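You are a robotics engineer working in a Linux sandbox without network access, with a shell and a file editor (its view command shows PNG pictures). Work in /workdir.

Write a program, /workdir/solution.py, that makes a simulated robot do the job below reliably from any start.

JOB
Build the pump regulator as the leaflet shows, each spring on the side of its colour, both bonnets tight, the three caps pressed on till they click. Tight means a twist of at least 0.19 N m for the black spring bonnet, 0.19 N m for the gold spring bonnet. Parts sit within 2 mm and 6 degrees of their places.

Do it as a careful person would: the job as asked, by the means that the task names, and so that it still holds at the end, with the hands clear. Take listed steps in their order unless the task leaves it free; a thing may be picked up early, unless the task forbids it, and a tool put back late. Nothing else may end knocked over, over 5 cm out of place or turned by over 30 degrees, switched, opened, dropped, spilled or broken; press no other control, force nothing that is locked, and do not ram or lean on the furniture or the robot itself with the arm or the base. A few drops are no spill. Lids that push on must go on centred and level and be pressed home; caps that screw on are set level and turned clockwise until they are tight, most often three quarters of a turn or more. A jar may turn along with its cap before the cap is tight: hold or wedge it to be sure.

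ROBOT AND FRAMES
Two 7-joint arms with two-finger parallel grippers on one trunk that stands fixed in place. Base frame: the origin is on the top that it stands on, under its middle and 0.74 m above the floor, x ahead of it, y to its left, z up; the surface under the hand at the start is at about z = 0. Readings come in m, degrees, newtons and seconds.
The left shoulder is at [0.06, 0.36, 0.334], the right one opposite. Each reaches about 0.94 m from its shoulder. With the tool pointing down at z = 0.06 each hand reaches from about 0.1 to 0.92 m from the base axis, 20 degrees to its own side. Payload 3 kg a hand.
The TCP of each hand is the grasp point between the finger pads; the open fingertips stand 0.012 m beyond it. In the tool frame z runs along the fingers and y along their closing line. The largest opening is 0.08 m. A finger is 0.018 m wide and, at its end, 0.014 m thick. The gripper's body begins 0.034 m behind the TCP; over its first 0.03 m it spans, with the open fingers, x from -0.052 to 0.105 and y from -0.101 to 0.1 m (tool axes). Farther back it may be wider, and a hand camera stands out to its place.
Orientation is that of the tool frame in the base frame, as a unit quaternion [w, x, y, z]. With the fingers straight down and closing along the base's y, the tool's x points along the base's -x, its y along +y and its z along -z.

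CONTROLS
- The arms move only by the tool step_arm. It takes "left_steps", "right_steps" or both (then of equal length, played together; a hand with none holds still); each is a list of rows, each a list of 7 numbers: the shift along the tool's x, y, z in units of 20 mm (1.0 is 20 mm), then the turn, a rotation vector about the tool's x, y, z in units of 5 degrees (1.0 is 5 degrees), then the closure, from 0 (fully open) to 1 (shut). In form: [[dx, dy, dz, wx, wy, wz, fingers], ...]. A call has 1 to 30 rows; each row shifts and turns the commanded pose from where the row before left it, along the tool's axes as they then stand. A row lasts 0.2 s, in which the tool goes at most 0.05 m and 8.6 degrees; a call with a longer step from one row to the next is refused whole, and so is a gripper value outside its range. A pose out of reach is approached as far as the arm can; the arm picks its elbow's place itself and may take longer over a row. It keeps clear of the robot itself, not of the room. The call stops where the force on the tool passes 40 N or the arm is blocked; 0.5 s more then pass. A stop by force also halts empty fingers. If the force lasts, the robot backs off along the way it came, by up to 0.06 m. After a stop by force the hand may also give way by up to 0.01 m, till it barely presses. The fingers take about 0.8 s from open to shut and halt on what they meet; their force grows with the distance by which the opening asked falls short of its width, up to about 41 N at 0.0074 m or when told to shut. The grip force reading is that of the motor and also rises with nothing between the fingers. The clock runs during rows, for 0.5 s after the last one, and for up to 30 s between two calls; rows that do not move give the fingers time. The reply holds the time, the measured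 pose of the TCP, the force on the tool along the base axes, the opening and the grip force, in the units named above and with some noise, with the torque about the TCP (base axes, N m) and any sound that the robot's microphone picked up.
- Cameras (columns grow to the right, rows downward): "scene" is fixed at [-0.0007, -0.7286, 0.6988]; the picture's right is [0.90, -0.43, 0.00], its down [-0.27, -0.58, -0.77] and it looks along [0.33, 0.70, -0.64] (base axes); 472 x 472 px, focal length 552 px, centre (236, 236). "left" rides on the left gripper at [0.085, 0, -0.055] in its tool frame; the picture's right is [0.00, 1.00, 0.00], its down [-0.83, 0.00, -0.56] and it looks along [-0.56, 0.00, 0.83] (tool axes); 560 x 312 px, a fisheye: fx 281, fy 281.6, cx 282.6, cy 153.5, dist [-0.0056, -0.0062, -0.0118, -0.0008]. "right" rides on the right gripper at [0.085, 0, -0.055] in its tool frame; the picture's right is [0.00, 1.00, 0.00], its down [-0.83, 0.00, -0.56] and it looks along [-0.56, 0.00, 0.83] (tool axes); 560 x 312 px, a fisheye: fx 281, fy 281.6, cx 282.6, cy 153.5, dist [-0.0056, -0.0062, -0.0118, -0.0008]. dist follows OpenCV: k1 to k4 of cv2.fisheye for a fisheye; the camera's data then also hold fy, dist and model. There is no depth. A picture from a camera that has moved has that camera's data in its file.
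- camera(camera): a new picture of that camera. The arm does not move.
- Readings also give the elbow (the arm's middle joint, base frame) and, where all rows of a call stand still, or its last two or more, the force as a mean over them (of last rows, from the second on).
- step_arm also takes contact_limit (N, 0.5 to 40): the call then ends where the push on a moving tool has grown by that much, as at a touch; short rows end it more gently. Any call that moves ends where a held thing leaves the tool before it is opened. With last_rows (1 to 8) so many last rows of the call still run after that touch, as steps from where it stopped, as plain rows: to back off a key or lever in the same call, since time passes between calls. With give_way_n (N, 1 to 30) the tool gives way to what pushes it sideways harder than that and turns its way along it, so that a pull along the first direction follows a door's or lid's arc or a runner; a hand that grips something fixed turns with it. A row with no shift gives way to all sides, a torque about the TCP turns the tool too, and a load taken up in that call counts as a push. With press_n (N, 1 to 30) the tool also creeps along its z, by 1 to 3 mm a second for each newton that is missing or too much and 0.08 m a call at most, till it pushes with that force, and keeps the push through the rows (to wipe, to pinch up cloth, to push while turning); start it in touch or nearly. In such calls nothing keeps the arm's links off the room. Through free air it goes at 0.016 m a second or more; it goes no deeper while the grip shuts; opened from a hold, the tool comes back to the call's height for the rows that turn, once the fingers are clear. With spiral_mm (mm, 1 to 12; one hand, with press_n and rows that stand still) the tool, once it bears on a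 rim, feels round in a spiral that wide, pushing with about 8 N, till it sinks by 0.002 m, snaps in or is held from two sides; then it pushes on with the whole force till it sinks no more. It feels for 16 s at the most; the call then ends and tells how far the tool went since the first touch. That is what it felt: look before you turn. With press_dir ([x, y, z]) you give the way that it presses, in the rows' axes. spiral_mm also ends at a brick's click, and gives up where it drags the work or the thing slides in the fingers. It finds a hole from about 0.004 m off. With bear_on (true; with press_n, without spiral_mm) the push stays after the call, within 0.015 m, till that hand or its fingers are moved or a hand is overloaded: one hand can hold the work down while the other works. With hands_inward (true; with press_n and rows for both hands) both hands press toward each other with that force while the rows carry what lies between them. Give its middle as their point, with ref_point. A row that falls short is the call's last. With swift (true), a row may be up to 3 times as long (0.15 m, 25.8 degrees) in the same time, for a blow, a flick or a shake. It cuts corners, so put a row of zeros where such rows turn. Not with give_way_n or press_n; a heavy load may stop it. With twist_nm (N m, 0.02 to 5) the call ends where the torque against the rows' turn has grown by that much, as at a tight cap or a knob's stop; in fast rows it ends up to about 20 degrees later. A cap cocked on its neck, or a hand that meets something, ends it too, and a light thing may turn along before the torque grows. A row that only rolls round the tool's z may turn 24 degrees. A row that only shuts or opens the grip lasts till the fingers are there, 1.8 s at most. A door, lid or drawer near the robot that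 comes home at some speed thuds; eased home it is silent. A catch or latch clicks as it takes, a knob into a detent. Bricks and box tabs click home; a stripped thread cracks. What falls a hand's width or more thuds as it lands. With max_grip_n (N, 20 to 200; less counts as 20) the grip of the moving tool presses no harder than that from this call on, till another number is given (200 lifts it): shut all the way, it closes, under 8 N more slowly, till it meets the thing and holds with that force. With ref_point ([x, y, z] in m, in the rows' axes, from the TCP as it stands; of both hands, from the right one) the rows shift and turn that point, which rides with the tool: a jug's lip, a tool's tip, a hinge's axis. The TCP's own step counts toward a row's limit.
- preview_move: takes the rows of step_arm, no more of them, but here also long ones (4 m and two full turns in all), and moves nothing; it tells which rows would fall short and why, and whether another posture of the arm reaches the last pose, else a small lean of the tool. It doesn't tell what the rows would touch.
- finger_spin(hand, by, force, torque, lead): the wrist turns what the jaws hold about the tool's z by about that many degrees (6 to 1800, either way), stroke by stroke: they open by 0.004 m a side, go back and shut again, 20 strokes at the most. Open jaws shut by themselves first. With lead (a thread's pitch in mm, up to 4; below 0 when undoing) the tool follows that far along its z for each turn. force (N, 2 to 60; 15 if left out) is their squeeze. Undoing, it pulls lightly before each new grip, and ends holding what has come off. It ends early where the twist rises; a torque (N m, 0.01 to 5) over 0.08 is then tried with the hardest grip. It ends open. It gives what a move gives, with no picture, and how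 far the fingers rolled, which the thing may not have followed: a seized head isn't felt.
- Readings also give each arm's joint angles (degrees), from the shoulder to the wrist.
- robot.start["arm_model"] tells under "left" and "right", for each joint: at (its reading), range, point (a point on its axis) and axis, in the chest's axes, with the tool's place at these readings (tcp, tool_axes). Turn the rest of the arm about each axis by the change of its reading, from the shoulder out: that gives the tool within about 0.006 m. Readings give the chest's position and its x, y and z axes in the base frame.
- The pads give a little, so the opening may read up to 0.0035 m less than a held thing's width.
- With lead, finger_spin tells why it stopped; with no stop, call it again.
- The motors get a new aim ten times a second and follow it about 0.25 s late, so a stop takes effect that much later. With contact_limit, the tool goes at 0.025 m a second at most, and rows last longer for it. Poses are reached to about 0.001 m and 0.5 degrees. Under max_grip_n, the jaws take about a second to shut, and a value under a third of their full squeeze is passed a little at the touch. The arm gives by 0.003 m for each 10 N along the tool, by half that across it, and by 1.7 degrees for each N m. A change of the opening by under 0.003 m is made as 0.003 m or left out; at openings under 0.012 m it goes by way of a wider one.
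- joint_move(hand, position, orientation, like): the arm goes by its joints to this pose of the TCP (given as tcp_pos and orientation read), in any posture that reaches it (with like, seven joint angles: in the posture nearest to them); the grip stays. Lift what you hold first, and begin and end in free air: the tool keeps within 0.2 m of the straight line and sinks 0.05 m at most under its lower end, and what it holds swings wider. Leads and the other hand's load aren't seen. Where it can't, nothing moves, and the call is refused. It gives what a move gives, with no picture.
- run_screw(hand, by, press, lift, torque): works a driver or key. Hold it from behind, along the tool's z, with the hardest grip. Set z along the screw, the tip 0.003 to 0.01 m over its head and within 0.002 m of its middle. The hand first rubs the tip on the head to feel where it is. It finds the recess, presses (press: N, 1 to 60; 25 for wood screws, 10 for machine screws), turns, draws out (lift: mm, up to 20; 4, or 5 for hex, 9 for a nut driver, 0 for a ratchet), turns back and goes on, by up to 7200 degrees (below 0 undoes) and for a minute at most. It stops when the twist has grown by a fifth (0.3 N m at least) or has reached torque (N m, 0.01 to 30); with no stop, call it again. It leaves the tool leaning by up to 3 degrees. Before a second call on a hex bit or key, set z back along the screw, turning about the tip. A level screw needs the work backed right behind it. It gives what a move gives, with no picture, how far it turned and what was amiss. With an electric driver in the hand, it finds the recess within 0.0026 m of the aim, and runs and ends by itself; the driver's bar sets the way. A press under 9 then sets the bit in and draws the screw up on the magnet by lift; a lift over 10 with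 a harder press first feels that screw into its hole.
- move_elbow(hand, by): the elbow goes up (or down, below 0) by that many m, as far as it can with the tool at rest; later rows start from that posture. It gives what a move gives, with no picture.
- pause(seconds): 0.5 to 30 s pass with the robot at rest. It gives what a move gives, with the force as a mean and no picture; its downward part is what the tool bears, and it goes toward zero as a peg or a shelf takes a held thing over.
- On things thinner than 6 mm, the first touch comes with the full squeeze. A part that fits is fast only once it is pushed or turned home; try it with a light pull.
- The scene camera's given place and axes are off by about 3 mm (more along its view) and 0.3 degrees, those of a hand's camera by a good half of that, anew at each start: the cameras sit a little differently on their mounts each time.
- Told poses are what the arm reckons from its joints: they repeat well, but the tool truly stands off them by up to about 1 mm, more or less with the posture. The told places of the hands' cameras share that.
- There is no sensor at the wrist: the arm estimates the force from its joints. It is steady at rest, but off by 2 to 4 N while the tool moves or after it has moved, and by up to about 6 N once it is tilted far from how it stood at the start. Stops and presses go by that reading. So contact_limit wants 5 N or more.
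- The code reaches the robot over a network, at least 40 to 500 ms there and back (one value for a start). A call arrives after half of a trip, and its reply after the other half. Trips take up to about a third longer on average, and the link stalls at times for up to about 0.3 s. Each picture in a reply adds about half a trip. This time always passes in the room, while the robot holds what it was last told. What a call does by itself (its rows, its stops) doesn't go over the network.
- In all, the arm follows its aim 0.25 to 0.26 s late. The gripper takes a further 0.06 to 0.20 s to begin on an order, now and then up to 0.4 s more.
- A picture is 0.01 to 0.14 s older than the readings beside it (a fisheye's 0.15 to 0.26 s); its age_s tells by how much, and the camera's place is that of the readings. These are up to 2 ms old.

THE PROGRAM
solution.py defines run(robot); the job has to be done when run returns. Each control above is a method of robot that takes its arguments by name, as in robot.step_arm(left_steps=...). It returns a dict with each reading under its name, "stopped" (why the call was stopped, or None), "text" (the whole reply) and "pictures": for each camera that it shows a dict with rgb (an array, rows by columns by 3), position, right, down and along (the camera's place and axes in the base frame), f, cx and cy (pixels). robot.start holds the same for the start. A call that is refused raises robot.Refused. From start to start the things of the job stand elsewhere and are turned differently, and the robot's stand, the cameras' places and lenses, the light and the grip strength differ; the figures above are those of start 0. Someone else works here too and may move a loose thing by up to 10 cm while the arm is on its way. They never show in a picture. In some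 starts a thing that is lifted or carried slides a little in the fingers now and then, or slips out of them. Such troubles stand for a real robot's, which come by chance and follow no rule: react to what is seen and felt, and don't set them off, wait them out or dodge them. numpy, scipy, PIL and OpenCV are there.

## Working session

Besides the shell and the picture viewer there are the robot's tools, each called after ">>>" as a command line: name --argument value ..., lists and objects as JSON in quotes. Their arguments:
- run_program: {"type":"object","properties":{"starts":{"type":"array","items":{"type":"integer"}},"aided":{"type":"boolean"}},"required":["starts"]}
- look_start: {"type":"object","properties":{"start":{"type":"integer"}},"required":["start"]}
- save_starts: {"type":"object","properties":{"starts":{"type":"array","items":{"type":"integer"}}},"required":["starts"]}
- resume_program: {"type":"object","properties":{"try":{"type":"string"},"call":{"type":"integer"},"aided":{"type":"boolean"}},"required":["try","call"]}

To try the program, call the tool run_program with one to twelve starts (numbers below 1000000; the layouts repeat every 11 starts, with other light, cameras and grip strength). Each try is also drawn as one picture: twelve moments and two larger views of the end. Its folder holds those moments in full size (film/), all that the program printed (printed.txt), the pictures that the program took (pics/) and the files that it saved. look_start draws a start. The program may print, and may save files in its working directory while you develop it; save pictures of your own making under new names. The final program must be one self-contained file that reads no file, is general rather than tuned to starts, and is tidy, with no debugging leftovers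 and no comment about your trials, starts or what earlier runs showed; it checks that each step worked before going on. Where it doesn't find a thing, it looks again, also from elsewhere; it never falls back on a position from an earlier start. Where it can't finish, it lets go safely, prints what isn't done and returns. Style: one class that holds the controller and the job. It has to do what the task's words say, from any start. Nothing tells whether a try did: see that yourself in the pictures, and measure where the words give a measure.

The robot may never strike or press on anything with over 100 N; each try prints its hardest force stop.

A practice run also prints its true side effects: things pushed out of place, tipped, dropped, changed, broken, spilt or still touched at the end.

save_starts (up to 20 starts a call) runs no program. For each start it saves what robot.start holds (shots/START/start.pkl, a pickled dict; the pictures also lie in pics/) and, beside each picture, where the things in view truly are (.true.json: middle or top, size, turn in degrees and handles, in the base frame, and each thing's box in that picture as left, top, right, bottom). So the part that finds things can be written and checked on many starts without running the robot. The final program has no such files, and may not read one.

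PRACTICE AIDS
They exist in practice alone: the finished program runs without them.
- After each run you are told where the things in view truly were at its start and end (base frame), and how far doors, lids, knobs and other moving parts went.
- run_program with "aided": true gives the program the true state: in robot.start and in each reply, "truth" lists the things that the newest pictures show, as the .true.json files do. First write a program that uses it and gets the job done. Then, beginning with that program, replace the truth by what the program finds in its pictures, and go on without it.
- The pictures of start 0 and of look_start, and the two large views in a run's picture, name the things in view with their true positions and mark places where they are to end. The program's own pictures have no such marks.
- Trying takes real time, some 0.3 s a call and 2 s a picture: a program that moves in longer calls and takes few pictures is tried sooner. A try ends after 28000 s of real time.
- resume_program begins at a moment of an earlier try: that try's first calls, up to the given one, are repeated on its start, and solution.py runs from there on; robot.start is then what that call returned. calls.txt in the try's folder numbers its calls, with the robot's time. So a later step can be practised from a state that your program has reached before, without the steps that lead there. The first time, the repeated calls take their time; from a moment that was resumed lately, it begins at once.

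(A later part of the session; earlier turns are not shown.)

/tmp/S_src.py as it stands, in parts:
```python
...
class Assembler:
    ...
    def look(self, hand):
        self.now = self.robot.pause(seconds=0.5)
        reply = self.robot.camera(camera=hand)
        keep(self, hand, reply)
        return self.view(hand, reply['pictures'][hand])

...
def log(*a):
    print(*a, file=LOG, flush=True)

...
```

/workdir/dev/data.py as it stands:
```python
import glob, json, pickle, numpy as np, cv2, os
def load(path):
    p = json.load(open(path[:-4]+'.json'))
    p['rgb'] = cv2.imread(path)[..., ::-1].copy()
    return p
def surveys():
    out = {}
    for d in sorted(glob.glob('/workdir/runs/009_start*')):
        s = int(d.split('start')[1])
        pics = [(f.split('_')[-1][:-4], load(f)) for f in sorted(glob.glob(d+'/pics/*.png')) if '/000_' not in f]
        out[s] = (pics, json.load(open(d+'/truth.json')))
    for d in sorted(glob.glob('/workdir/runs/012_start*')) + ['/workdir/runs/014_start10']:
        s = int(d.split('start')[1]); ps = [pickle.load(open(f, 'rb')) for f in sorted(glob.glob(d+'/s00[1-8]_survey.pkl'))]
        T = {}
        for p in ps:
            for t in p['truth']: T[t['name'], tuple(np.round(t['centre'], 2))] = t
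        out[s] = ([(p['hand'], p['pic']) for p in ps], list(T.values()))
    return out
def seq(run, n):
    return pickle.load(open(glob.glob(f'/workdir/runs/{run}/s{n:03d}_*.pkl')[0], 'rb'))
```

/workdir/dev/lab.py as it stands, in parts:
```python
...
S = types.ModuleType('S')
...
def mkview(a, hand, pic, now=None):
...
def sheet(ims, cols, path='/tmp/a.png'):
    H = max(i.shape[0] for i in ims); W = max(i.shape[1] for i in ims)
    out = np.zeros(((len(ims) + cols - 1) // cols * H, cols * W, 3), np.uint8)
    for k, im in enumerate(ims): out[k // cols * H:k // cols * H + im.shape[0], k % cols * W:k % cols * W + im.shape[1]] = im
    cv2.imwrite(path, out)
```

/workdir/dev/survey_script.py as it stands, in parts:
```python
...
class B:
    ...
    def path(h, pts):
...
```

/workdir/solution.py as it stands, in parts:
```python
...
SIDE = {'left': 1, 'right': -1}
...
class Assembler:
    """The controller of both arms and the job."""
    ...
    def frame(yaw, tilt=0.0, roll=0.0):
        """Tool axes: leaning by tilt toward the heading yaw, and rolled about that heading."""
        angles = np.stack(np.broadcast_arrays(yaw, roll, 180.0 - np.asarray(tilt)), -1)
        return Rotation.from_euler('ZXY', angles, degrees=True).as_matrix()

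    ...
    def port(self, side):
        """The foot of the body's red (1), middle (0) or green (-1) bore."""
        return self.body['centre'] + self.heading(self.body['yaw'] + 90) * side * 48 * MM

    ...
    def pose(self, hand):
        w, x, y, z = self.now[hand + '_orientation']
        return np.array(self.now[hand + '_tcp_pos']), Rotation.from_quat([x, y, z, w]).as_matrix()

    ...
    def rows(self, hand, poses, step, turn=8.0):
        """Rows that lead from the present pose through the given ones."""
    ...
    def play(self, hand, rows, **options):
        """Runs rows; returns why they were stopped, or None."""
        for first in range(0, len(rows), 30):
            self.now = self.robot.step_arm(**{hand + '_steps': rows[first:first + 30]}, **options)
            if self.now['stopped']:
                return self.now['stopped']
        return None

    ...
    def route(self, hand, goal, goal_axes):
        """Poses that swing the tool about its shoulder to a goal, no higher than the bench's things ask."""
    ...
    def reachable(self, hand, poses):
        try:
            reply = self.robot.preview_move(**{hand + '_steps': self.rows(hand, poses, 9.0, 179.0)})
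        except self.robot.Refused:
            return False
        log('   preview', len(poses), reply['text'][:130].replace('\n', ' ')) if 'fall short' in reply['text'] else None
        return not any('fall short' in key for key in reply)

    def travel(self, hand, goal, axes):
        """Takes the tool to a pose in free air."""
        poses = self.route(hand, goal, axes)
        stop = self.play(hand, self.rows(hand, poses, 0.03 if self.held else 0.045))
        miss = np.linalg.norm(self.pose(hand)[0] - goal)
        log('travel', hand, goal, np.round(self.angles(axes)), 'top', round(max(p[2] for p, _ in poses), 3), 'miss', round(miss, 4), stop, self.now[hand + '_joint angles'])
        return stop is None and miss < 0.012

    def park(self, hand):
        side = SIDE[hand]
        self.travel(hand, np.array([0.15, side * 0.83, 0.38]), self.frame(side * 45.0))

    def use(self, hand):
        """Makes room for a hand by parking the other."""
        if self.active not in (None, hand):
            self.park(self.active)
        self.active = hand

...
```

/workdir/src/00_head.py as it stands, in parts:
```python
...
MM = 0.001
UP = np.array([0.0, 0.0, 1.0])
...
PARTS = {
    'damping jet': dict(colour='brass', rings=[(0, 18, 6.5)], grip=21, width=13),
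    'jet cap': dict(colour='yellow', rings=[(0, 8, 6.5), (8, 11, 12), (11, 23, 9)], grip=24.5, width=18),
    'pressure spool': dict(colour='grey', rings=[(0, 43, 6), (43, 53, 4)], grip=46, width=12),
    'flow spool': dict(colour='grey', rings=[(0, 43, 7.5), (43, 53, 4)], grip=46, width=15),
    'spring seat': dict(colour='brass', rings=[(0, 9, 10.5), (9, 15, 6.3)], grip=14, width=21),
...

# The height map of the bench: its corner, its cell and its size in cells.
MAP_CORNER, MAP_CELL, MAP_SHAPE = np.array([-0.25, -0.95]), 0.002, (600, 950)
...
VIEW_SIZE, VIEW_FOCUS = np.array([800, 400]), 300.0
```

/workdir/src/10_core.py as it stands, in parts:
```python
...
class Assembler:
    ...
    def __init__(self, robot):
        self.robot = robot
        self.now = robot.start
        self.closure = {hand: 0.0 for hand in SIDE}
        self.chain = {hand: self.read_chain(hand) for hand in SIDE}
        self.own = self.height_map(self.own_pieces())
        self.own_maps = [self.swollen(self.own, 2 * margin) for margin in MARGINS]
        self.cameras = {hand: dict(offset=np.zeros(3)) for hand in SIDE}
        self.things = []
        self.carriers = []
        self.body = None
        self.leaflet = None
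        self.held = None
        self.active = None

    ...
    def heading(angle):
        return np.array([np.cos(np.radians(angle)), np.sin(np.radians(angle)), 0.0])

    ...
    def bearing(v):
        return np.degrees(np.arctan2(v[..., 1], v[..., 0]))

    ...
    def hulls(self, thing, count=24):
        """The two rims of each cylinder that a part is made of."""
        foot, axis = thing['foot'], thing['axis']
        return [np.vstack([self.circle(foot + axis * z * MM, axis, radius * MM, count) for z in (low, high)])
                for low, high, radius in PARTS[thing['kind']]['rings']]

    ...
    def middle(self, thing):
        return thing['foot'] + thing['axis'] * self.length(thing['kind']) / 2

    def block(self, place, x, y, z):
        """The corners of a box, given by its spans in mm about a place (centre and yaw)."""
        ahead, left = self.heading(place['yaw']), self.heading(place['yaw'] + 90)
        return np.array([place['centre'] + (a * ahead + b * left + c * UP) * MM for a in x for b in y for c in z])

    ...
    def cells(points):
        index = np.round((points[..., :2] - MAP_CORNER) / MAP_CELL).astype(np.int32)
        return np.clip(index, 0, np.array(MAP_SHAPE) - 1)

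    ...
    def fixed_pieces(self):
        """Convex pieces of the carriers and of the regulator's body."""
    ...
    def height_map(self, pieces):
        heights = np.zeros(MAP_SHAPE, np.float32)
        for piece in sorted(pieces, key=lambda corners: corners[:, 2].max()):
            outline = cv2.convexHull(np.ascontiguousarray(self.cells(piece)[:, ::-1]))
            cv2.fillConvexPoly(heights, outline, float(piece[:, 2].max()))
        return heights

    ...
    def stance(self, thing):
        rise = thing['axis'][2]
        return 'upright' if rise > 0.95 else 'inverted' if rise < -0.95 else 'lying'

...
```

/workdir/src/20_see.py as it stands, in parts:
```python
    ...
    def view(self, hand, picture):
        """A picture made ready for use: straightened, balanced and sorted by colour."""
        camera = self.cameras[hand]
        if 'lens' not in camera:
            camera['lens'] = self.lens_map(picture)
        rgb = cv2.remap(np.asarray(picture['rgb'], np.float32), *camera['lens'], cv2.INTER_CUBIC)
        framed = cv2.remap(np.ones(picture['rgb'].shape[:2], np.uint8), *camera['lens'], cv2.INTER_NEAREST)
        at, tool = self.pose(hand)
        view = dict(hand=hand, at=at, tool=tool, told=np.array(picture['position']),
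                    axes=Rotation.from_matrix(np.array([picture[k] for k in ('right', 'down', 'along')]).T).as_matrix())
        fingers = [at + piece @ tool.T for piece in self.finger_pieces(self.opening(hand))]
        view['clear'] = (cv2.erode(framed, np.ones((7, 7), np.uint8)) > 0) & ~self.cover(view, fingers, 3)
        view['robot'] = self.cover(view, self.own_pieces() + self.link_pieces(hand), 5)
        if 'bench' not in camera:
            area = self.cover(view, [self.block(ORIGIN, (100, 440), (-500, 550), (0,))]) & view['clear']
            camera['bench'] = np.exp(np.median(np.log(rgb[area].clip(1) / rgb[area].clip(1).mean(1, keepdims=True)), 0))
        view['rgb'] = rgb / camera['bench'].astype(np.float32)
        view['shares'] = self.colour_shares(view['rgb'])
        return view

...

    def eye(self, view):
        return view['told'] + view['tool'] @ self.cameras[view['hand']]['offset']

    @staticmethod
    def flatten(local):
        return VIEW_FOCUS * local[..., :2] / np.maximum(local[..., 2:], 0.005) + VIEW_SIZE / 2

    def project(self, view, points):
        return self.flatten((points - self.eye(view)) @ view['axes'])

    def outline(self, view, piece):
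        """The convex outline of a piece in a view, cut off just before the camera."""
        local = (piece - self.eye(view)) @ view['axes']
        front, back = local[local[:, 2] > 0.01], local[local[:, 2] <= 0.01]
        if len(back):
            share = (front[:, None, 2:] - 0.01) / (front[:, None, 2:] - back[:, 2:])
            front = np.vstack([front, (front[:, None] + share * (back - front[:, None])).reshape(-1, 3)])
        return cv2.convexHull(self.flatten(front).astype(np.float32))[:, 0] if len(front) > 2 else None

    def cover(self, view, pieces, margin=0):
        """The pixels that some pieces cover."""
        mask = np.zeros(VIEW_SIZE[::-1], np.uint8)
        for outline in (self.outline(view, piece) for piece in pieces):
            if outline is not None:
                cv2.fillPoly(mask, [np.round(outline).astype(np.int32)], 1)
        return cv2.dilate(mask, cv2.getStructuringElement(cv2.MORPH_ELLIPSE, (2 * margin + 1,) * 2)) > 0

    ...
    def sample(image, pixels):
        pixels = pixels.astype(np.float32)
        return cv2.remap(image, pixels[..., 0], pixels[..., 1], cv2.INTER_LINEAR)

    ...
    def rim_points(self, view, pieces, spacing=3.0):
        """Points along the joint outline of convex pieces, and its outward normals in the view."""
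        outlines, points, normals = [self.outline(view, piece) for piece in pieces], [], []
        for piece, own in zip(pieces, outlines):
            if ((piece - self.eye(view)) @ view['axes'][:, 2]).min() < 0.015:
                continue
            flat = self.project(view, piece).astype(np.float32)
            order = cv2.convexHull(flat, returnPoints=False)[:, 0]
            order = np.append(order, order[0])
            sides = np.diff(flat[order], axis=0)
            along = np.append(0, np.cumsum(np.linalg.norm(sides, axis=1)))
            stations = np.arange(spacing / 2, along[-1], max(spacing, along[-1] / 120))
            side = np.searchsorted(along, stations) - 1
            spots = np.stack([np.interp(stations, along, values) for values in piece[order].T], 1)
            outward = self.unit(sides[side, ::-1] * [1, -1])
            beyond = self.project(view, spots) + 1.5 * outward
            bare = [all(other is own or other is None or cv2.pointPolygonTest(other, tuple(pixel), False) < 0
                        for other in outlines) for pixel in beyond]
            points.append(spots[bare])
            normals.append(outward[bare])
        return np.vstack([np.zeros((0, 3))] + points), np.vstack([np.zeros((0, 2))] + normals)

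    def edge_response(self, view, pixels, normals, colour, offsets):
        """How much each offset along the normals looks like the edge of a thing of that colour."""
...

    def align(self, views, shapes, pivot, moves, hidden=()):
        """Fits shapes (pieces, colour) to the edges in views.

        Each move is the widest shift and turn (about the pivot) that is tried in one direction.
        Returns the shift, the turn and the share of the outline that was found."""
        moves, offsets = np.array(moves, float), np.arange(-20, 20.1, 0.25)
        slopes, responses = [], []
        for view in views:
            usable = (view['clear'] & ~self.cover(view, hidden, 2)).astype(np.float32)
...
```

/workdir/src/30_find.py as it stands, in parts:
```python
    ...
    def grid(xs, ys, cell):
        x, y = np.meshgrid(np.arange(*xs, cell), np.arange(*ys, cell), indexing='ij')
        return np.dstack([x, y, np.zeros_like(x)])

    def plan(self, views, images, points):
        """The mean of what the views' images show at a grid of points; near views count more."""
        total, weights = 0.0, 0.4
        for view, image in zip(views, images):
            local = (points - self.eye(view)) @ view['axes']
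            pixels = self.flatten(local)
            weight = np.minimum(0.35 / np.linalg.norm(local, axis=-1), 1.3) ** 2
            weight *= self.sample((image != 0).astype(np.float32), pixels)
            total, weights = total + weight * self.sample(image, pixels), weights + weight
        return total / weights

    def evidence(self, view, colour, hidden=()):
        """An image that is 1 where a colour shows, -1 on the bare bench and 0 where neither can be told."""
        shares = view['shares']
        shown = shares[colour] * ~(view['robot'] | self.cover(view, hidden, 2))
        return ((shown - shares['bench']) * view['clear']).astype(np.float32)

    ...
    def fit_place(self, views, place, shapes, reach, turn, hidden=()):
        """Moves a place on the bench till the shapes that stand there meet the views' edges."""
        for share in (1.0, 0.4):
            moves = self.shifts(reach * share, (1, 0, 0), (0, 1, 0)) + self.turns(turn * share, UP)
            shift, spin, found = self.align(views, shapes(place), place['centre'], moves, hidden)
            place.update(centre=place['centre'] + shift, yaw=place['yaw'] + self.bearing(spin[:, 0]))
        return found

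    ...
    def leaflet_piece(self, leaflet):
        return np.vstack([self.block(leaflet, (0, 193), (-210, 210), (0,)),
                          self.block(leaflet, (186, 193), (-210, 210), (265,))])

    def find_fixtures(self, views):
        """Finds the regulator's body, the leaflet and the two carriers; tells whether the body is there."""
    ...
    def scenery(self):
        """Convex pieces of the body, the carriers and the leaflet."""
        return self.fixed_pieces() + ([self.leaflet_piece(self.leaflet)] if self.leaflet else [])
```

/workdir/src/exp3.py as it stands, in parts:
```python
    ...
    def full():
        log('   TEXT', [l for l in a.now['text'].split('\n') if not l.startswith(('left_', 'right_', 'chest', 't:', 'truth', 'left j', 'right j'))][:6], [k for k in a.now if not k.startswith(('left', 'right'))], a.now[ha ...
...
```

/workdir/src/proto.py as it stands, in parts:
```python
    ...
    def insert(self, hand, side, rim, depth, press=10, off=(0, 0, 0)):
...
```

View /tmp/a.png

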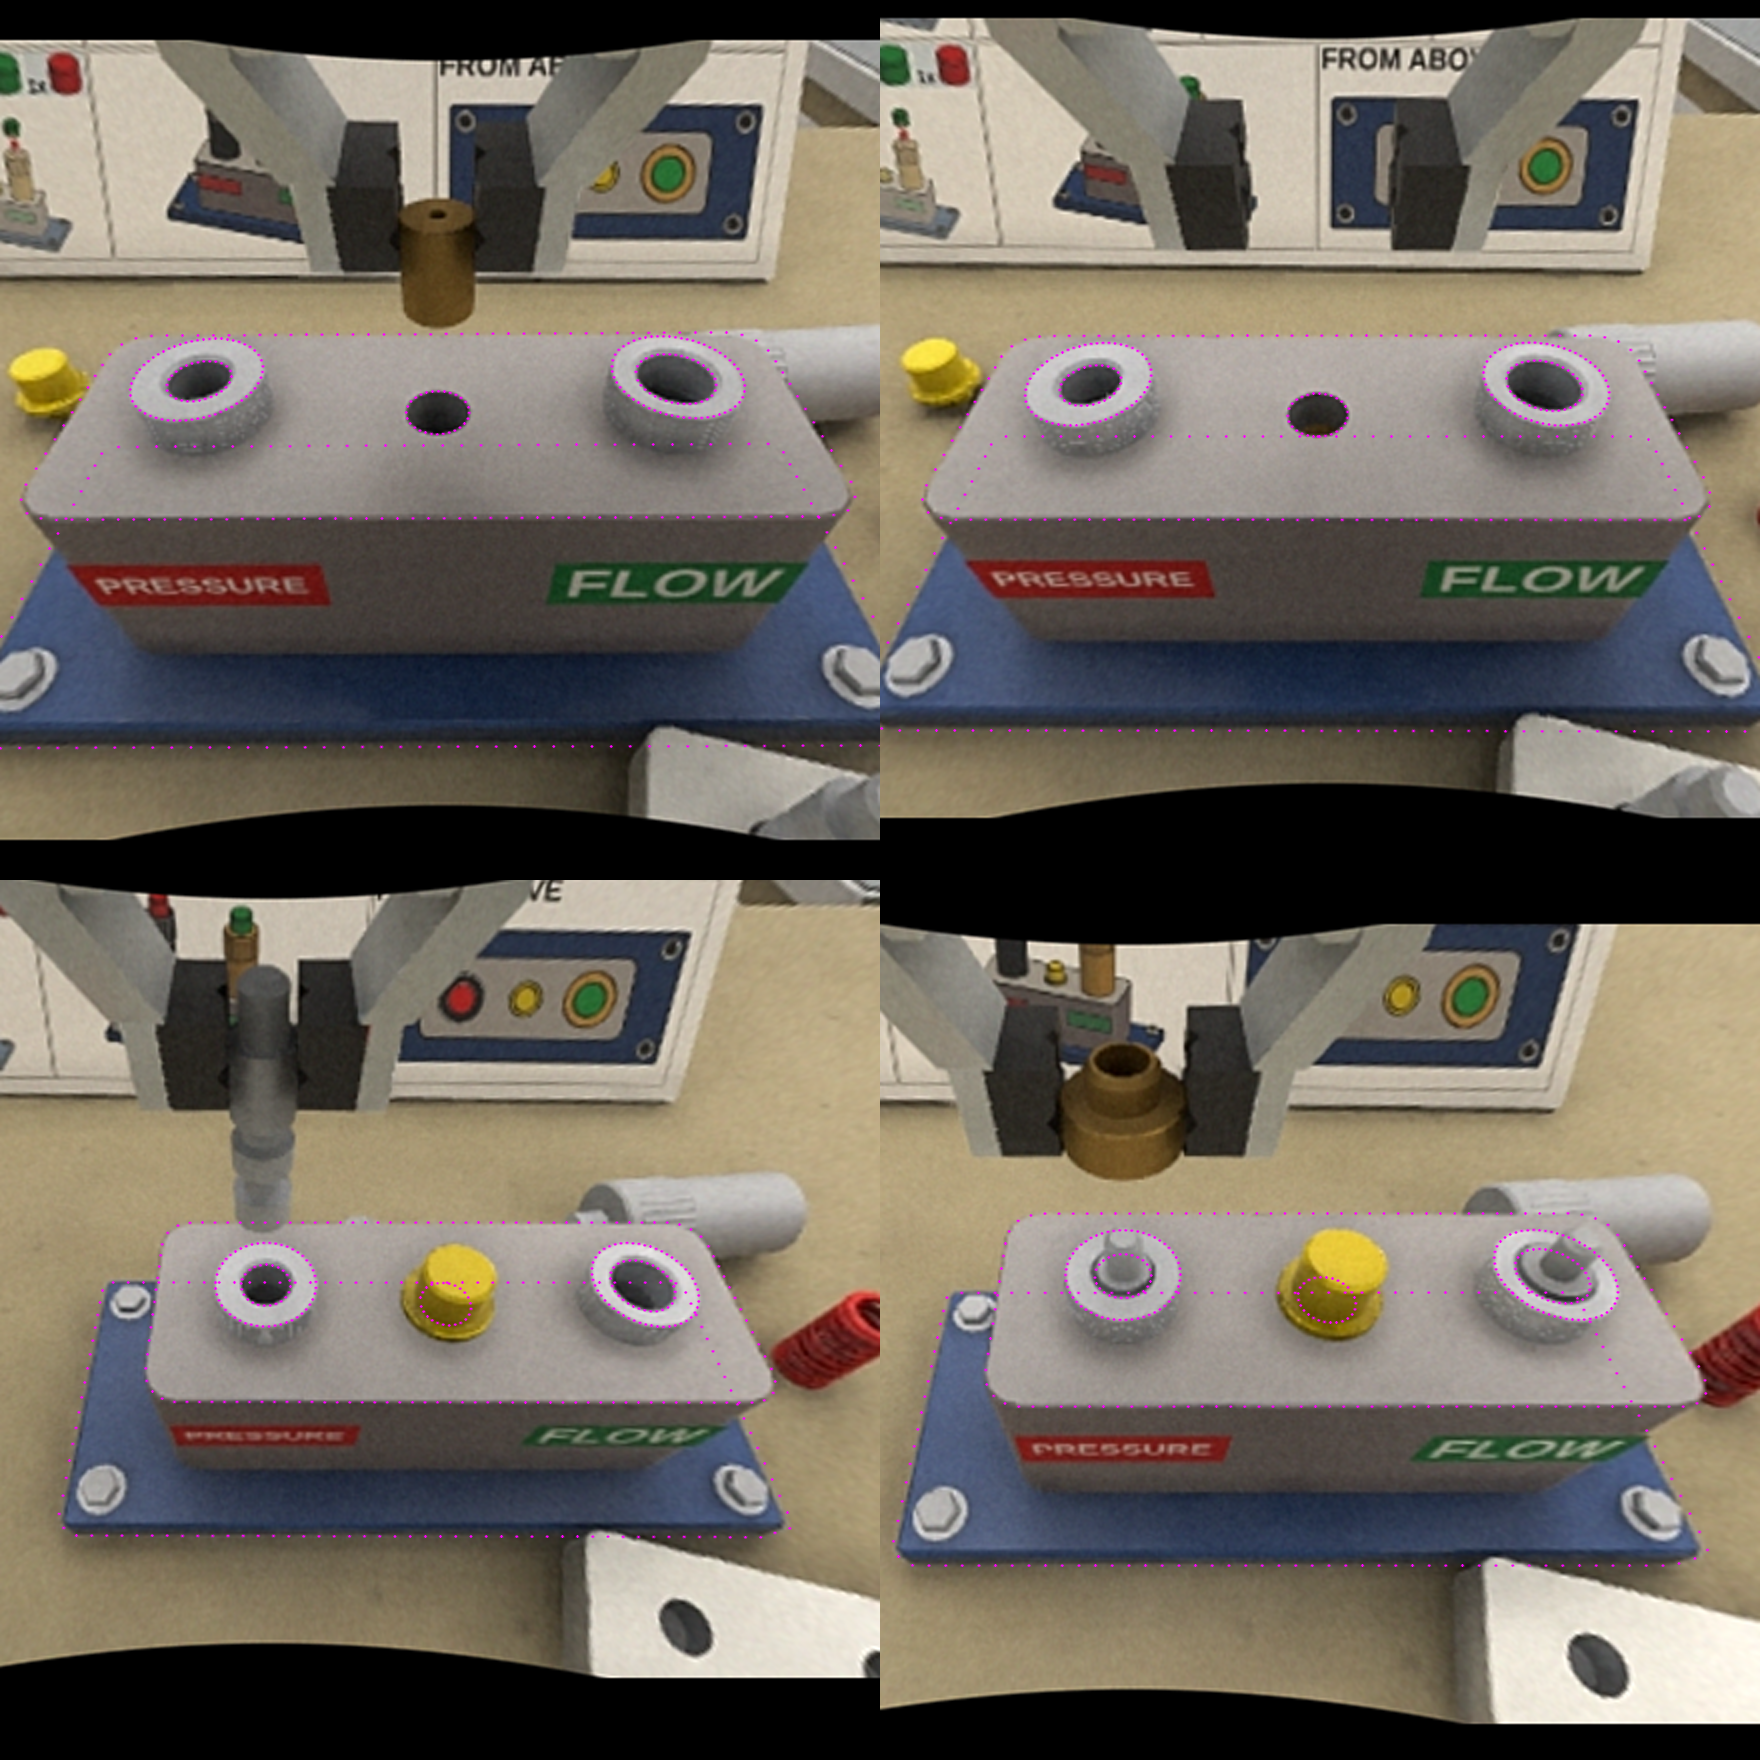

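```bash
cd /workdir && python3 - <<'EOF'
p='/workdir/src/20_see.py'; s=open(p).read()
i=s.index("    def align(self")
s=s[:i]+'''    def align(self, views, shapes, moves, hidden=()):
        """Fits shapes (pieces, colour) to the edges in views.

        moves(view) lists the widest motion that is tried in each direction, as a shift and a turn about the origin.
        Returns how much of each motion it took, and how much of the outline was found."""
        offsets, slopes, responses = np.arange(-24, 24.1, 0.25), [], []
        for view in views:
            usable = (view['clear'] & ~self.cover(view, hidden, 2)).astype(np.float32)
            motion = np.array(moves(view))
            for pieces, colour in shapes:
                points, normals = self.rim_points(view, pieces)
                pixels = self.project(view, points)
                seen = self.sample(usable, pixels[None])[0] > 0.5 if len(points) else []
                if np.any(seen):
                    points, normals, pixels = points[seen], normals[seen], pixels[seen]
                    nudged = points + 0.01 * (motion[:, None, :3] + np.cross(motion[:, None, 3:], points))
                    slope = 100 * ((self.project(view, nudged) - pixels) * normals).sum(2)
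                    slopes.append(np.vstack([slope, np.full(len(points), 0.8)]))
                    near = np.abs(offsets) < np.linalg.norm(slope, axis=0).max() + 3
                    responses.append(np.zeros((len(points), len(offsets)), np.float32))
                    responses[-1][:, near] = self.edge_response(view, pixels, normals, colour, offsets[near])
        if sum(len(response) for response in responses) < 12:
            return np.zeros(len(motion)), 0.0
        amounts, found = self.best_fit(np.hstack(slopes), np.vstack(responses), offsets)
        return amounts[:-1], found

    @staticmethod
    def best_fit(slopes, responses, offsets):
        """The amounts of motion that carry most outline points onto edges: a wide search, then least squares."""
        def score(tries, blur):
            index = np.clip(np.round((tries @ slopes - offsets[0]) * 4).astype(int), 0, len(offsets) - 1)
            return cv2.GaussianBlur(responses, (0, 1), blur)[np.arange(len(responses)), index].mean(-1)

        dice, best = np.random.default_rng(0), np.zeros(len(slopes))
        for width, blur in ((1.0, 5.0), (0.5, 3.0), (0.25, 2.0), (0.12, 1.0)):
            tries = np.clip(best + width * dice.uniform(-1, 1, (800, len(best))), -1, 1)
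            tries[0] = best
            best = tries[np.argmax(score(tries, blur) - 0.01 * (tries ** 2).sum(1))]
        for window in np.linspace(1.5, 0.9, 14):
            pull = responses ** 3 * np.exp(-0.5 * ((offsets - (best @ slopes)[:, None]) / window) ** 2)
            trust = pull.sum(1) + 1e-9
            weighted = slopes * trust / trust.max()
            best = np.linalg.solve(weighted @ slopes.T + 0.15 * np.eye(len(best)), weighted @ (pull @ offsets / trust))
        return best, float(score(best, 0.5))

    @staticmethod
    def shifts(size, *directions):
        return [np.append(size * np.asarray(direction), (0, 0, 0)) for direction in directions]

    @staticmethod
    def turns(degrees, pivot, *axes):
        return [np.radians(degrees) * np.append(np.cross(pivot, axis), axis) for axis in axes]

    def fit(self, views, shapes, pivot, moves, hidden=()):
        """Aligns shapes that move as one; returns the pivot's shift, the turn and how much outline was found."""
        amounts, found = self.align(views, shapes, lambda view: moves, hidden)
        shift, spin = np.split(amounts @ moves, 2)
        return shift + np.cross(spin, pivot), Rotation.from_rotvec(spin).as_matrix(), found
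'''
s=s.replace('''    def eye(self, view):
        return view['told'] + view['tool'] @ self.cameras[view['hand']]['offset']
''','''    def seen_from(self, view, points):
        """Points in the frame of a view's camera, its mounting error taken out."""
        camera = self.cameras[view['hand']]
        local = ((points - view['at']) @ view['tool'] - camera['offset']) @ camera['turn']
        return (local - view['place']) @ view['axes']
''')
s=s.replace("(points - self.eye(view)) @ view['axes']","self.seen_from(view, points)").replace("((piece - self.eye(view)) @ view['axes'][:, 2]).min()","self.seen_from(view, piece)[:, 2].min()").replace("(piece - self.eye(view)) @ view['axes']","self.seen_from(view, piece)")
s=s.replace('''        view = dict(hand=hand, at=at, tool=tool, told=np.array(picture['position']),
                    axes=Rotation.from_matrix(np.array([picture[k] for k in ('right', 'down', 'along')]).T).as_matrix())
''','''        axes = Rotation.from_matrix(np.array([picture[key] for key in ('right', 'down', 'along')]).T).as_matrix()
        view = dict(hand=hand, at=at, tool=tool, place=(picture['position'] - at) @ tool, axes=tool.T @ axes)
''')
open(p,'w').write(s)
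p='/workdir/src/10_core.py'; s=open(p).read()
s=s.replace("dict(offset=np.zeros(3))","dict(offset=np.zeros(3), turn=np.eye(3))")
open(p,'w').write(s)
p='/workdir/src/30_find.py'; s=open(p).read()
s=s.replace("(points - self.eye(view)) @ view['axes']","self.seen_from(view, points)")
s=s.replace('''self.turns(turn * share, UP)
            shift, spin, found = self.align(views''','''self.turns(turn * share, place['centre'], UP)
            shift, spin, found = self.fit(views''')
s+='''
    # ---------------------------------------------------------------- finding the parts

    def posed(self, kind, spot, stance):
        """A part that rests with its middle over a spot: upright (90), inverted (-90) or lying, top toward a heading."""
        rings = np.array(PARTS[kind]['rings']) * MM
        if stance in ('upright', 'inverted'):
            axis = UP if stance == 'upright' else -UP
        else:
            centre = np.average(rings[:, :2].mean(1), weights=np.diff(rings[:, :2])[:, 0] * rings[:, 2] ** 2)
            rises = np.radians(np.arange(-25, 25.1, 0.5))[:, None, None]
            heights = (rings[:, 2:] * np.cos(rises) - (rings[:, :2] - centre) * np.sin(rises)).max((1, 2))
            rise = rises.ravel()[heights.argmin()]
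            axis = self.heading(stance) * np.cos(rise) + UP * np.sin(rise)
        thing = dict(kind=kind, foot=spot - axis * self.length(kind) / 2, axis=axis)
        thing['foot'][2] += spot[2] - np.vstack(self.hulls(thing))[:, 2].min()
        return thing

    def match(self, thing, views, images, reach):
        """Slides a part over the bench to where its outline holds the most evidence, and notes how well it fits."""
        steps = self.grid((-reach, reach + 1e-6), (-reach, reach + 1e-6), max(0.5 * MM, reach / 14))
        pieces, sums, area = self.hulls(thing, 16), np.zeros((*steps.shape[:2], 2)), 1.0
        for view, image in zip(views, images):
            local = self.seen_from(view, self.middle(thing) + steps)
            pixels = self.flatten(local)
            centre = pixels[len(steps) // 2, len(steps) // 2]
            if local[..., 2].min() < 0.04 or np.any(np.abs(centre - VIEW_SIZE / 2) > VIEW_SIZE / 2 + 20):
                continue
            flat = [cv2.convexHull(self.project(view, piece).astype(np.float32))[:, 0] for piece in pieces]
            corner, far = np.floor(np.vstack(flat).min(0)) - 1, np.ceil(np.vstack(flat).max(0)) + 2
            mask = np.zeros((3 * (far - corner)).astype(int)[::-1], np.float32)
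            for outline in flat:
                cv2.fillConvexPoly(mask, np.round(3 * (outline - corner) + 1).astype(np.int32), 1)
            mask = cv2.resize(mask, None, fx=1 / 3, fy=1 / 3, interpolation=cv2.INTER_AREA)
            span = np.ceil(np.abs(pixels - centre).max((0, 1))) + 1
            patch = self.sample(image, self.grid(*np.stack([corner - span, far + span], 1), 1).transpose(1, 0, 2))
            for k, layer in enumerate((patch, np.abs(patch))):
                sums[..., k] += self.sample(cv2.matchTemplate(layer, mask, cv2.TM_CCORR), pixels - centre + span)
            area += mask.sum()
        best = np.unravel_index(sums[..., 0].argmax(), steps.shape[:2])
        score, told = sums[best]
        return dict(thing, foot=thing['foot'] + steps[best], score=score - 0.08 * (area - told),
                    fit=score / (told + 20), seen=told / area)

    def best_pose(self, kind, spot, views, images):
        """The best of all the ways in which a part can rest near a spot."""
        def attempt(stance, place, reach):
            return self.match(self.posed(kind, place * [1, 1, 0] + spot * UP, stance), views, images, reach)

        rings, length = PARTS[kind]['rings'], self.length(kind)
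        stances = ['upright'] + ['inverted'] * (len(rings) > 1 and length < 0.03)
        standing = [attempt(stance, spot, 0.012) for stance in stances]
        for thing in standing[1:]:
            thing['score'] -= 0.03 * abs(thing['score'])
        lying = max((attempt(heading, spot, 0.008 + length / 3) for heading in
                     range(0, 360 if len(rings) > 1 else 180, 20)), key=lambda thing: thing['score'])
        for turns, reach in (((-8, 0, 8, 172, 180, 188), 0.008), ((-4, -2, 0, 2, 4), 0.004)):
            lying = max((attempt(self.bearing(lying['axis']) + turn, self.middle(lying), reach) for turn in turns),
                        key=lambda thing: thing['score'])
        lying['score'] -= 0.05 * abs(lying['score'])
        return max(standing + [lying], key=lambda thing: thing['score'])

    def colour_evidence(self, views, colour, known):
        """Evidence for a colour in each view, without what the scenery and the known parts account for."""
        hidden = [piece for thing in known for piece in self.hulls(thing)]
        if colour == 'grey':
            hidden += self.scenery()
        else:
            hidden += [self.leaflet_piece(self.leaflet)] if self.leaflet else []
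            hidden += [self.block(self.body, (-28, 28), (-78, 78), (36, 60))] * (colour in ('red', 'green'))
        return [self.evidence(view, colour, hidden) for view in views]

    def detect(self, views, kinds, area=BENCH):
        """Looks in an area for parts of the listed kinds, apart from those already known."""
        points = self.grid(*area, MAP_CELL)
        points[..., 2] = self.height_map(self.fixed_pieces())[tuple(np.moveaxis(self.cells(points), -1, 0))]
        free = self.own[tuple(np.moveaxis(self.cells(points), -1, 0))] < 0.04
        wanted, found = list(kinds), []
        for colour in ('yellow', 'red', 'green', 'brass', 'grey'):
            fresh, misses = free.copy(), 0
            while misses < 4 and any(PARTS[kind]['colour'] == colour for kind in wanted):
                images = self.colour_evidence(views, colour, self.things + found)
                plan = cv2.GaussianBlur(self.plan(views, images, points + 0.008 * UP), (0, 0), 2.0) * fresh
                if plan.max() < 0.2:
                    break
                spot = points.reshape(-1, 3)[plan.argmax()]
                tries = [self.best_pose(kind, spot, views, images) for kind in PARTS if PARTS[kind]['colour'] == colour]
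                thing = max(tries, key=lambda thing: thing['score'])
                log('   blob', colour, spot, round(plan.max(), 2), [(t['kind'], self.stance(t), int(t['score']), round(t['fit'], 2), round(t['seen'], 2)) for t in sorted(tries, key=lambda t: -t['score'])[:2]])
                if thing['kind'] in wanted and thing['fit'] > 0.6 and thing['seen'] > 0.25:
                    wanted.remove(thing['kind'])
                    found.append(thing)
                else:
                    misses += 1
                    fresh &= np.linalg.norm((points - spot)[..., :2], axis=2) > 0.015
        return found
'''
open(p,'w').write(s)
p='/workdir/src/00_head.py'; s=open(p).read()
s=s.replace("# The height map of the bench","# The part of the bench that is searched, in x and y.\nBENCH = ((-0.04, 0.66), (-0.55, 0.64))\n# The height map of the bench")
open(p,'w').write(s)
EOF
cat > dev/t_detect.py <<'EOF'
import sys; sys.path.insert(0,'/workdir/dev')
from lab import *
out=[]
S.log=lambda *a: out.append(a)
KINDS=list(S.PARTS)+['spring seat','spring guide']
only=[int(x) for x in sys.argv[1:]]
for s,(pics,T) in surveys().items():
    if only and s not in only: continue
    a=fresh(s); t=time.time()
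    if len(pics)==10: pics=[p for k,p in enumerate(pics) if k%5!=2]
    vs=[mkview(a,h,p) for h,p in pics]
    a.find_fixtures(vs); out.clear()
    F=a.detect(vs,KINDS); errs=[]; bad=[]
    for f in F:
        c=[x for x in T if x['name']==f['kind']]
        x=min(c,key=lambda x:np.linalg.norm(a.middle(f)-x['centre'])); e=np.linalg.norm(a.middle(f)-x['centre'])*1000
        ax=UP if x['tilt']<20 else -a.heading(x['yaw']); ang=np.degrees(np.arccos(np.clip(ax@f['axis'],-1,1)))
        errs.append(e)
        if e>5 or ang>6: bad.append((f['kind'],a.stance(f),round(e),round(ang),a.middle(f).round(3)))
    miss=list(KINDS)
    for f in F: miss.remove(f['kind'])
    print(s,'err',np.round(np.median(errs),1),'minfit',round(min(f['fit'] for f in F),2),'minseen',round(min(f['seen'] for f in F),2),'miss',miss,'bad',bad,round(time.time()-t,1))
    if only:
        for o in out: print(*o)
EOF
python3 dev/t_detect.py
```

```text
14 err 1.0 minfit 0.74 minseen 0.69 miss ['pressure spool', 'flow spool', 'spring guide', 'spring guide'] bad [] 8.6
15 err 2.8 minfit 0.63 minseen 0.47 miss ['pressure spool', 'flow spool', 'spring guide', 'spring guide'] bad [] 8.3
16 err 1.9 minfit 0.67 minseen 0.62 miss ['damping jet', 'flow spool', 'spring seat', 'spring guide', 'spring seat', 'spring guide'] bad [('jet cap', 'inverted', 1, 180, array([0.388, 0.005, 0.012])), ('pressure spool', 'upright', 607, 0, array([0.435, 0.411, 0.026]))] 7.1
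17 err 1.0 minfit 0.72 minseen 0.56 miss ['pressure spool', 'flow spool', 'spring guide', 'spring seat', 'spring guide'] bad [] 8.5
18 err 1.5 minfit 0.61 minseen 0.44 miss ['pressure spool', 'flow spool', 'spring guide', 'spring guide'] bad [] 7.9
19 err 1.3 minfit 0.63 minseen 0.67 miss ['damping jet', 'flow spool', 'spring guide', 'spring seat', 'spring guide'] bad [('jet cap', 'inverted', 1, 180, array([ 0.172, -0.02 ,  0.012])), ('pressure spool', 'upright', 495, 0, array([0.316, 0.276, 0.026]))] 8.3
20 err 1.1 minfit 0.71 minseen 0.55 miss ['damping jet', 'pressure spool', 'flow spool', 'spring guide', 'spring seat', 'spring guide'] bad [] 7.6
21 err 1.5 minfit 0.68 minseen 0.74 miss ['pressure spool', 'flow spool', 'spring guide', 'spring guide'] bad [('green regulator spring', 'upright', 7, 0, array([0.273, 0.478, 0.018])), ('gold spring bonnet', 'lying', 11, 178, array([0.348, 0.429, 0.019]))] 7.5
22 err 1.3 minfit 0.62 minseen 0.27 miss ['pressure spool', 'flow spool', 'spring guide', 'spring guide'] bad [('spring seat', 'lying', 4, 90, array([ 0.383, -0.43 ,  0.01 ])), ('damping jet', 'lying', 652, 90, array([0.321, 0.599, 0.007])), ('black spring bonnet', 'lying', 1, 44, array([ 0.28 , -0.266,  0.017]))] 7.4
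23 err 2.4 minfit 0.66 minseen 0.63 miss ['pressure spool', 'flow spool', 'spring guide', 'spring guide'] bad [] 7.1
24 err 2.5 minfit 0.68 minseen 0.65 miss ['damping jet', 'pressure spool', 'flow spool', 'spring guide', 'spring guide'] bad [('red tamper cap', 'upright', 6, 0, array([0.029, 0.205, 0.009]))] 8.8
0 err 2.1 minfit 0.61 minseen 0.49 miss ['damping jet', 'pressure spool', 'flow spool', 'spring seat', 'spring guide'] bad [('black spring bonnet', 'lying', 2, 48, array([ 0.282, -0.263,  0.017]))] 8.5
1 err 3.3 minfit 0.69 minseen 0.55 miss ['pressure spool', 'flow spool', 'spring guide', 'spring guide'] bad [('red tamper cap', 'upright', 5, 0, array([0.094, 0.17 , 0.009]))] 7.1
2 err 1.2 minfit 0.76 minseen 0.51 miss ['damping jet', 'pressure spool', 'flow spool', 'spring guide', 'spring guide'] bad [] 8.2
5 err 2.1 minfit 0.63 minseen 0.44 miss ['flow spool', 'spring guide', 'spring seat', 'spring guide'] bad [('damping jet', 'lying', 232, 90, array([ 0.024, -0.112,  0.007])), ('pressure spool', 'upright', 606, 0, array([0.434, 0.411, 0.026]))] 7.0
7 err 1.0 minfit 0.71 minseen 0.48 miss ['damping jet', 'pressure spool', 'flow spool', 'spring guide', 'spring guide'] bad [('black spring bonnet', 'lying', 487, 114, array([ 0.36 , -0.498,  0.017]))] 7.6
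10 err 1.8 minfit 0.71 minseen 0.49 miss ['pressure spool', 'flow spool', 'spring guide', 'spring guide'] bad [] 7.9
```

```bash
cd /workdir && python3 dev/t_detect.py 16 22 | cut -c1-220; cat > /tmp/t.py <<'EOF'
import sys; sys.path.insert(0,'/workdir/dev')
from lab import *
S.log=lambda *a: None
ims=[]
for s in (16,22):
    pics,T=surveys()[s]; a=fresh(s); pics=[p for k,p in enumerate(pics) if k%5!=2]
    vs=[mkview(a,h,p) for h,p in pics]; a.find_fixtures(vs)
    pts=a.grid(*S.BENCH,.002)
    for c in ('brass','grey'):
        P=a.plan(vs,a.colour_evidence(vs,c,[]),pts+.008*UP); im=cv2.cvtColor(((P+1)*127).astype(np.uint8),cv2.COLOR_GRAY2BGR)
        ims.append(im[::-1,::-1])
sheet(ims,2)
EOF
python3 /tmp/t.py
```

```text
16 err 1.9 minfit 0.67 minseen 0.62 miss ['damping jet', 'flow spool', 'spring seat', 'spring guide', 'spring seat', 'spring guide'] bad [('jet cap', 'inverted', 1, 180, array([0.388, 0.005, 0.012])), ('pressure spool', 
   blob yellow [0.388 0.004 0.   ] 0.91 [('jet cap', 'inverted', 2849, np.float64(0.93), np.float64(0.62))]
   blob red [0.376 0.358 0.   ] 0.88 [('red tamper cap', 'upright', 1869, np.float64(0.85), np.float64(0.96)), ('red regulator spring', 'upright', 856, np.float64(0.28), np.float64(0.97))]
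   blob red [0.206 0.094 0.   ] 0.83 [('red regulator spring', 'upright', 1837, np.float64(0.89), np.float64(0.95)), ('red tamper cap', 'upright', 1331, np.float64(0.97), np.float64(0.97))]
   blob green [ 0.318 -0.094  0.   ] 0.92 [('green tamper cap', 'upright', 3817, np.float64(0.91), np.float64(0.86)), ('green regulator spring', 'lying', 3072, np.float64(0.91), np.float64(0.56))]
   blob green [0.05 0.2  0.  ] 0.7 [('green regulator spring', 'upright', 844, np.float64(0.88), np.float64(0.64)), ('green tamper cap', 'upright', 630, np.float64(0.75), np.float64(0.71))]
   blob brass [0.352 0.184 0.   ] 0.92 [('gold spring bonnet', 'lying', 17985, np.float64(0.88), np.float64(0.92)), ('spring seat', 'upright', 2828, np.float64(0.99), np.float64(1.0))]
   blob brass [0.212 0.04  0.   ] 0.74 [('spring seat', 'upright', 548, np.float64(0.6), np.float64(0.87)), ('damping jet', 'lying', 437, np.float64(0.72), np.float64(0.87))]
   blob brass [ 0.02  -0.112  0.   ] 0.55 [('spring seat', 'upright', 125, np.float64(0.53), np.float64(0.42)), ('damping jet', 'lying', 121, np.float64(0.69), np.float64(0.45))]
   blob brass [0.066 0.118 0.   ] 0.49 [('damping jet', 'upright', 89, np.float64(0.46), np.float64(0.43)), ('spring seat', 'lying', 26, np.float64(0.21), np.float64(0.4))]
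   blob grey [ 0.46  -0.372  0.   ] 0.87 [('black spring bonnet', 'lying', 5984, np.float64(0.91), np.float64(0.85)), ('flow spool', 'lying', 2182, np.float64(0.99), np.float64(0.79))]
   blob grey [ 0.24  -0.242  0.   ] 0.68 [('spring guide', 'upright', 376, np.float64(0.49), np.float64(0.77)), ('pressure spool', 'upright', -201, np.float64(-0.17), np.float64(0.88))]
   blob grey [0.122 0.034 0.   ] 0.65 [('spring guide', 'lying', 213, np.float64(0.36), np.float64(0.75)), ('pressure spool', 'lying', -320, np.float64(-0.29), np.float64(0.88))]
   blob grey [0.432 0.41  0.   ] 0.43 [('pressure spool', 'upright', 551, np.float64(0.67), np.float64(0.75)), ('flow spool', 'upright', 478, np.float64(0.47), np.float64(0.74))]
22 err 1.3 minfit 0.62 minseen 0.27 miss ['pressure spool', 'flow spool', 'spring guide', 'spring guide'] bad [('spring seat', 'lying', 4, 90, array([ 0.383, -0.43 ,  0.01 ])), ('damping jet', 'lying', 652, 90, array([0.
   blob yellow [0.306 0.132 0.   ] 0.9 [('jet cap', 'upright', 2824, np.float64(0.91), np.float64(0.8))]
   blob red [0.282 0.082 0.   ] 0.87 [('red tamper cap', 'upright', 1739, np.float64(0.87), np.float64(0.64)), ('red regulator spring', 'upright', 1036, np.float64(0.38), np.float64(0.65))]
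   blob red [ 0.408 -0.116  0.   ] 0.85 [('red regulator spring', 'upright', 4004, np.float64(0.88), np.float64(0.89)), ('red tamper cap', 'upright', 2612, np.float64(0.84), np.float64(0.86))]
   blob green [0.346 0.26  0.   ] 0.89 [('green regulator spring', 'upright', 4192, np.float64(0.88), np.float64(0.86)), ('green tamper cap', 'lying', 3072, np.float64(0.81), np.float64(0.94))]
   blob green [ 0.252 -0.074  0.   ] 0.76 [('green tamper cap', 'upright', 660, np.float64(0.75), np.float64(0.47)), ('green regulator spring', 'lying', 354, np.float64(0.82), np.float64(0.16))]
   blob brass [0.208 0.016 0.   ] 0.85 [('gold spring bonnet', 'lying', 5748, np.float64(0.86), np.float64(0.86)), ('spring seat', 'upright', 1031, np.float64(0.98), np.float64(1.0))]
   blob brass [ 0.382 -0.43   0.   ] 0.77 [('spring seat', 'lying', 862, np.float64(0.62), np.float64(0.9)), ('damping jet', 'lying', 794, np.float64(0.7), np.float64(0.93))]
   blob brass [ 0.07  -0.114  0.   ] 0.63 [('spring seat', 'upright', 212, np.float64(0.67), np.float64(0.47)), ('damping jet', 'lying', 199, np.float64(0.83), np.float64(0.53))]
   blob brass [ 0.09  -0.012  0.   ] 0.44 [('damping jet', 'upright', 70, np.float64(0.34), np.float64(0.47)), ('spring seat', 'lying', -79, np.float64(-0.12), np.float64(0.57))]
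   blob brass [0.316 0.598 0.   ] 0.28 [('damping jet', 'lying', 124, np.float64(0.87), np.float64(0.27)), ('spring seat', 'lying', 67, np.float64(0.44), np.float64(0.3))]
   blob grey [ 0.292 -0.274  0.   ] 0.88 [('black spring bonnet', 'lying', 6663, np.float64(0.87), np.float64(0.69)), ('flow spool', 'lying', 2584, np.float64(0.98), np.float64(0.87))]
   blob grey [0.4   0.556 0.   ] 0.81 [('black spring bonnet', 'lying', 6728, np.float64(1.0), np.float64(0.75)), ('flow spool', 'lying', 2124, np.float64(0.99), np.float64(0.89))]
   blob grey [0.324 0.564 0.   ] 0.8 [('black spring bonnet', 'lying', 4848, np.float64(1.0), np.float64(0.83)), ('flow spool', 'lying', 1504, np.float64(0.99), np.float64(0.93))]
   blob grey [0.34 0.56 0.  ] 0.8 [('black spring bonnet', 'lying', 4823, np.float64(1.0), np.float64(0.83)), ('flow spool', 'lying', 1500, np.float64(0.99), np.float64(0.92))]
   blob grey [0.394 0.57  0.   ] 0.78 [('black spring bonnet', 'lying', 4842, np.float64(1.0), np.float64(0.83)), ('flow spool', 'lying', 2135, np.float64(0.99), np.float64(0.89))]
```

View /tmp/a.png

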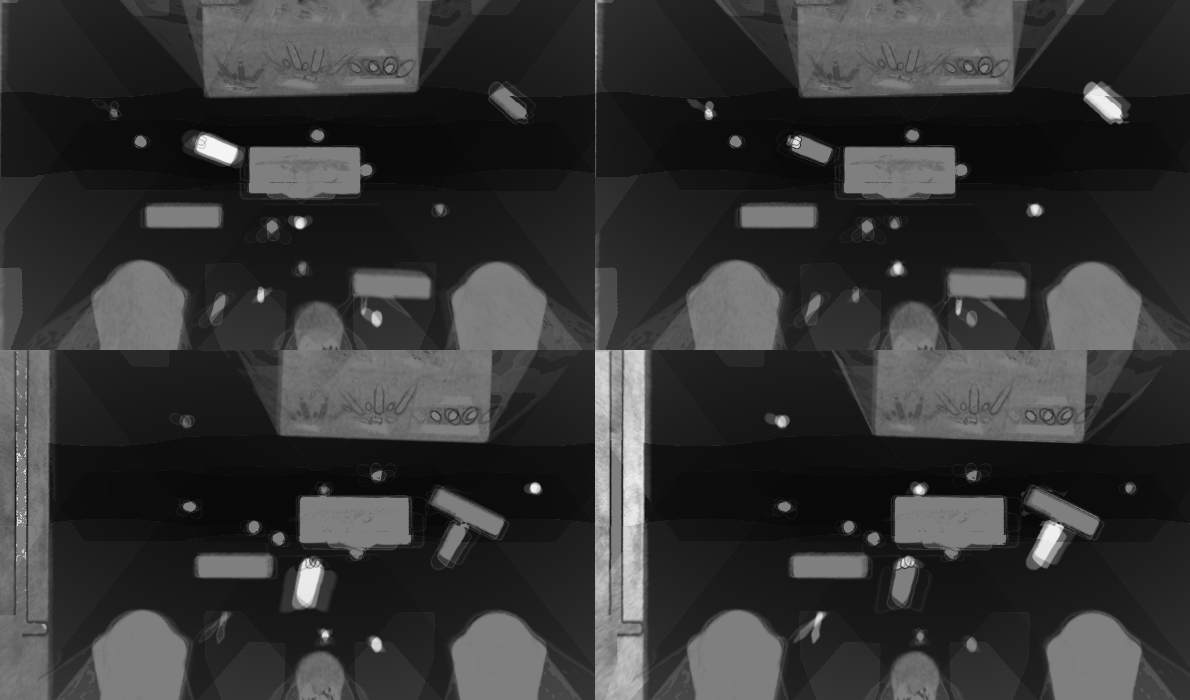

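```bash
cd /workdir && cat > src/exp4.py <<'EOF'

def run(robot):
    self = Assembler(robot)
    order = sorted(SIDE, key=lambda h: -abs(self.pose(h)[0][1]))
    for hand in order:
        p = self.pose(hand)[0]
        self.play(hand, self.rows(hand, [(np.array([p[0], p[1], 0.36]), self.frame(0.0)), (np.array([0.45, SIDE[hand] * 0.45, 0.36]), self.frame(0.0))], 0.045))
        self.park(hand)
    views = []
    def go(hand, p, *angles):
        ok = self.reachable(hand, self.route(hand, p, self.frame(*angles)))
        log('go', hand, p, angles, ok)
        if ok: self.travel(hand, p, self.frame(*angles))
        views.append(self.look(hand))
    for hand in order:
        self.use(hand)
        s = SIDE[hand]
        for x, y, z, yaw in ((.39, .42, .27, 0), (.33, .24, .21, 70), (.36, .12, .27, 0), (.27, .13, .21, -90), (.27, .13, .21, -160), (.34, .12, .27, -175), (.4, .42, .27, -175), (.38, .4, .21, -90)):
            go(hand, np.array([x, s * y, z]), s * yaw)
        self.find_fixtures(views)
        for side, z, yaw, tilt in ((0, .135, -175, 0), (0, .135, -90, 0), (1, .15, 0, 0), (-1, .15, 0, 0), (0, .115, 0, 0), (0, .135, 0, 26)):
            go(hand, self.port(side) + z * UP, s * yaw, tilt)
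EOF
cat > build.sh <<'EOF'
#!/bin/bash
# dev build: numbered sources plus optional experiment file
cd /workdir; cat $(ls src/[0-9]*.py) "$@" > solution.py; python3 -m py_compile solution.py
EOF
chmod +x build.sh; ./build.sh src/exp4.py
```

```text
(no output)
```

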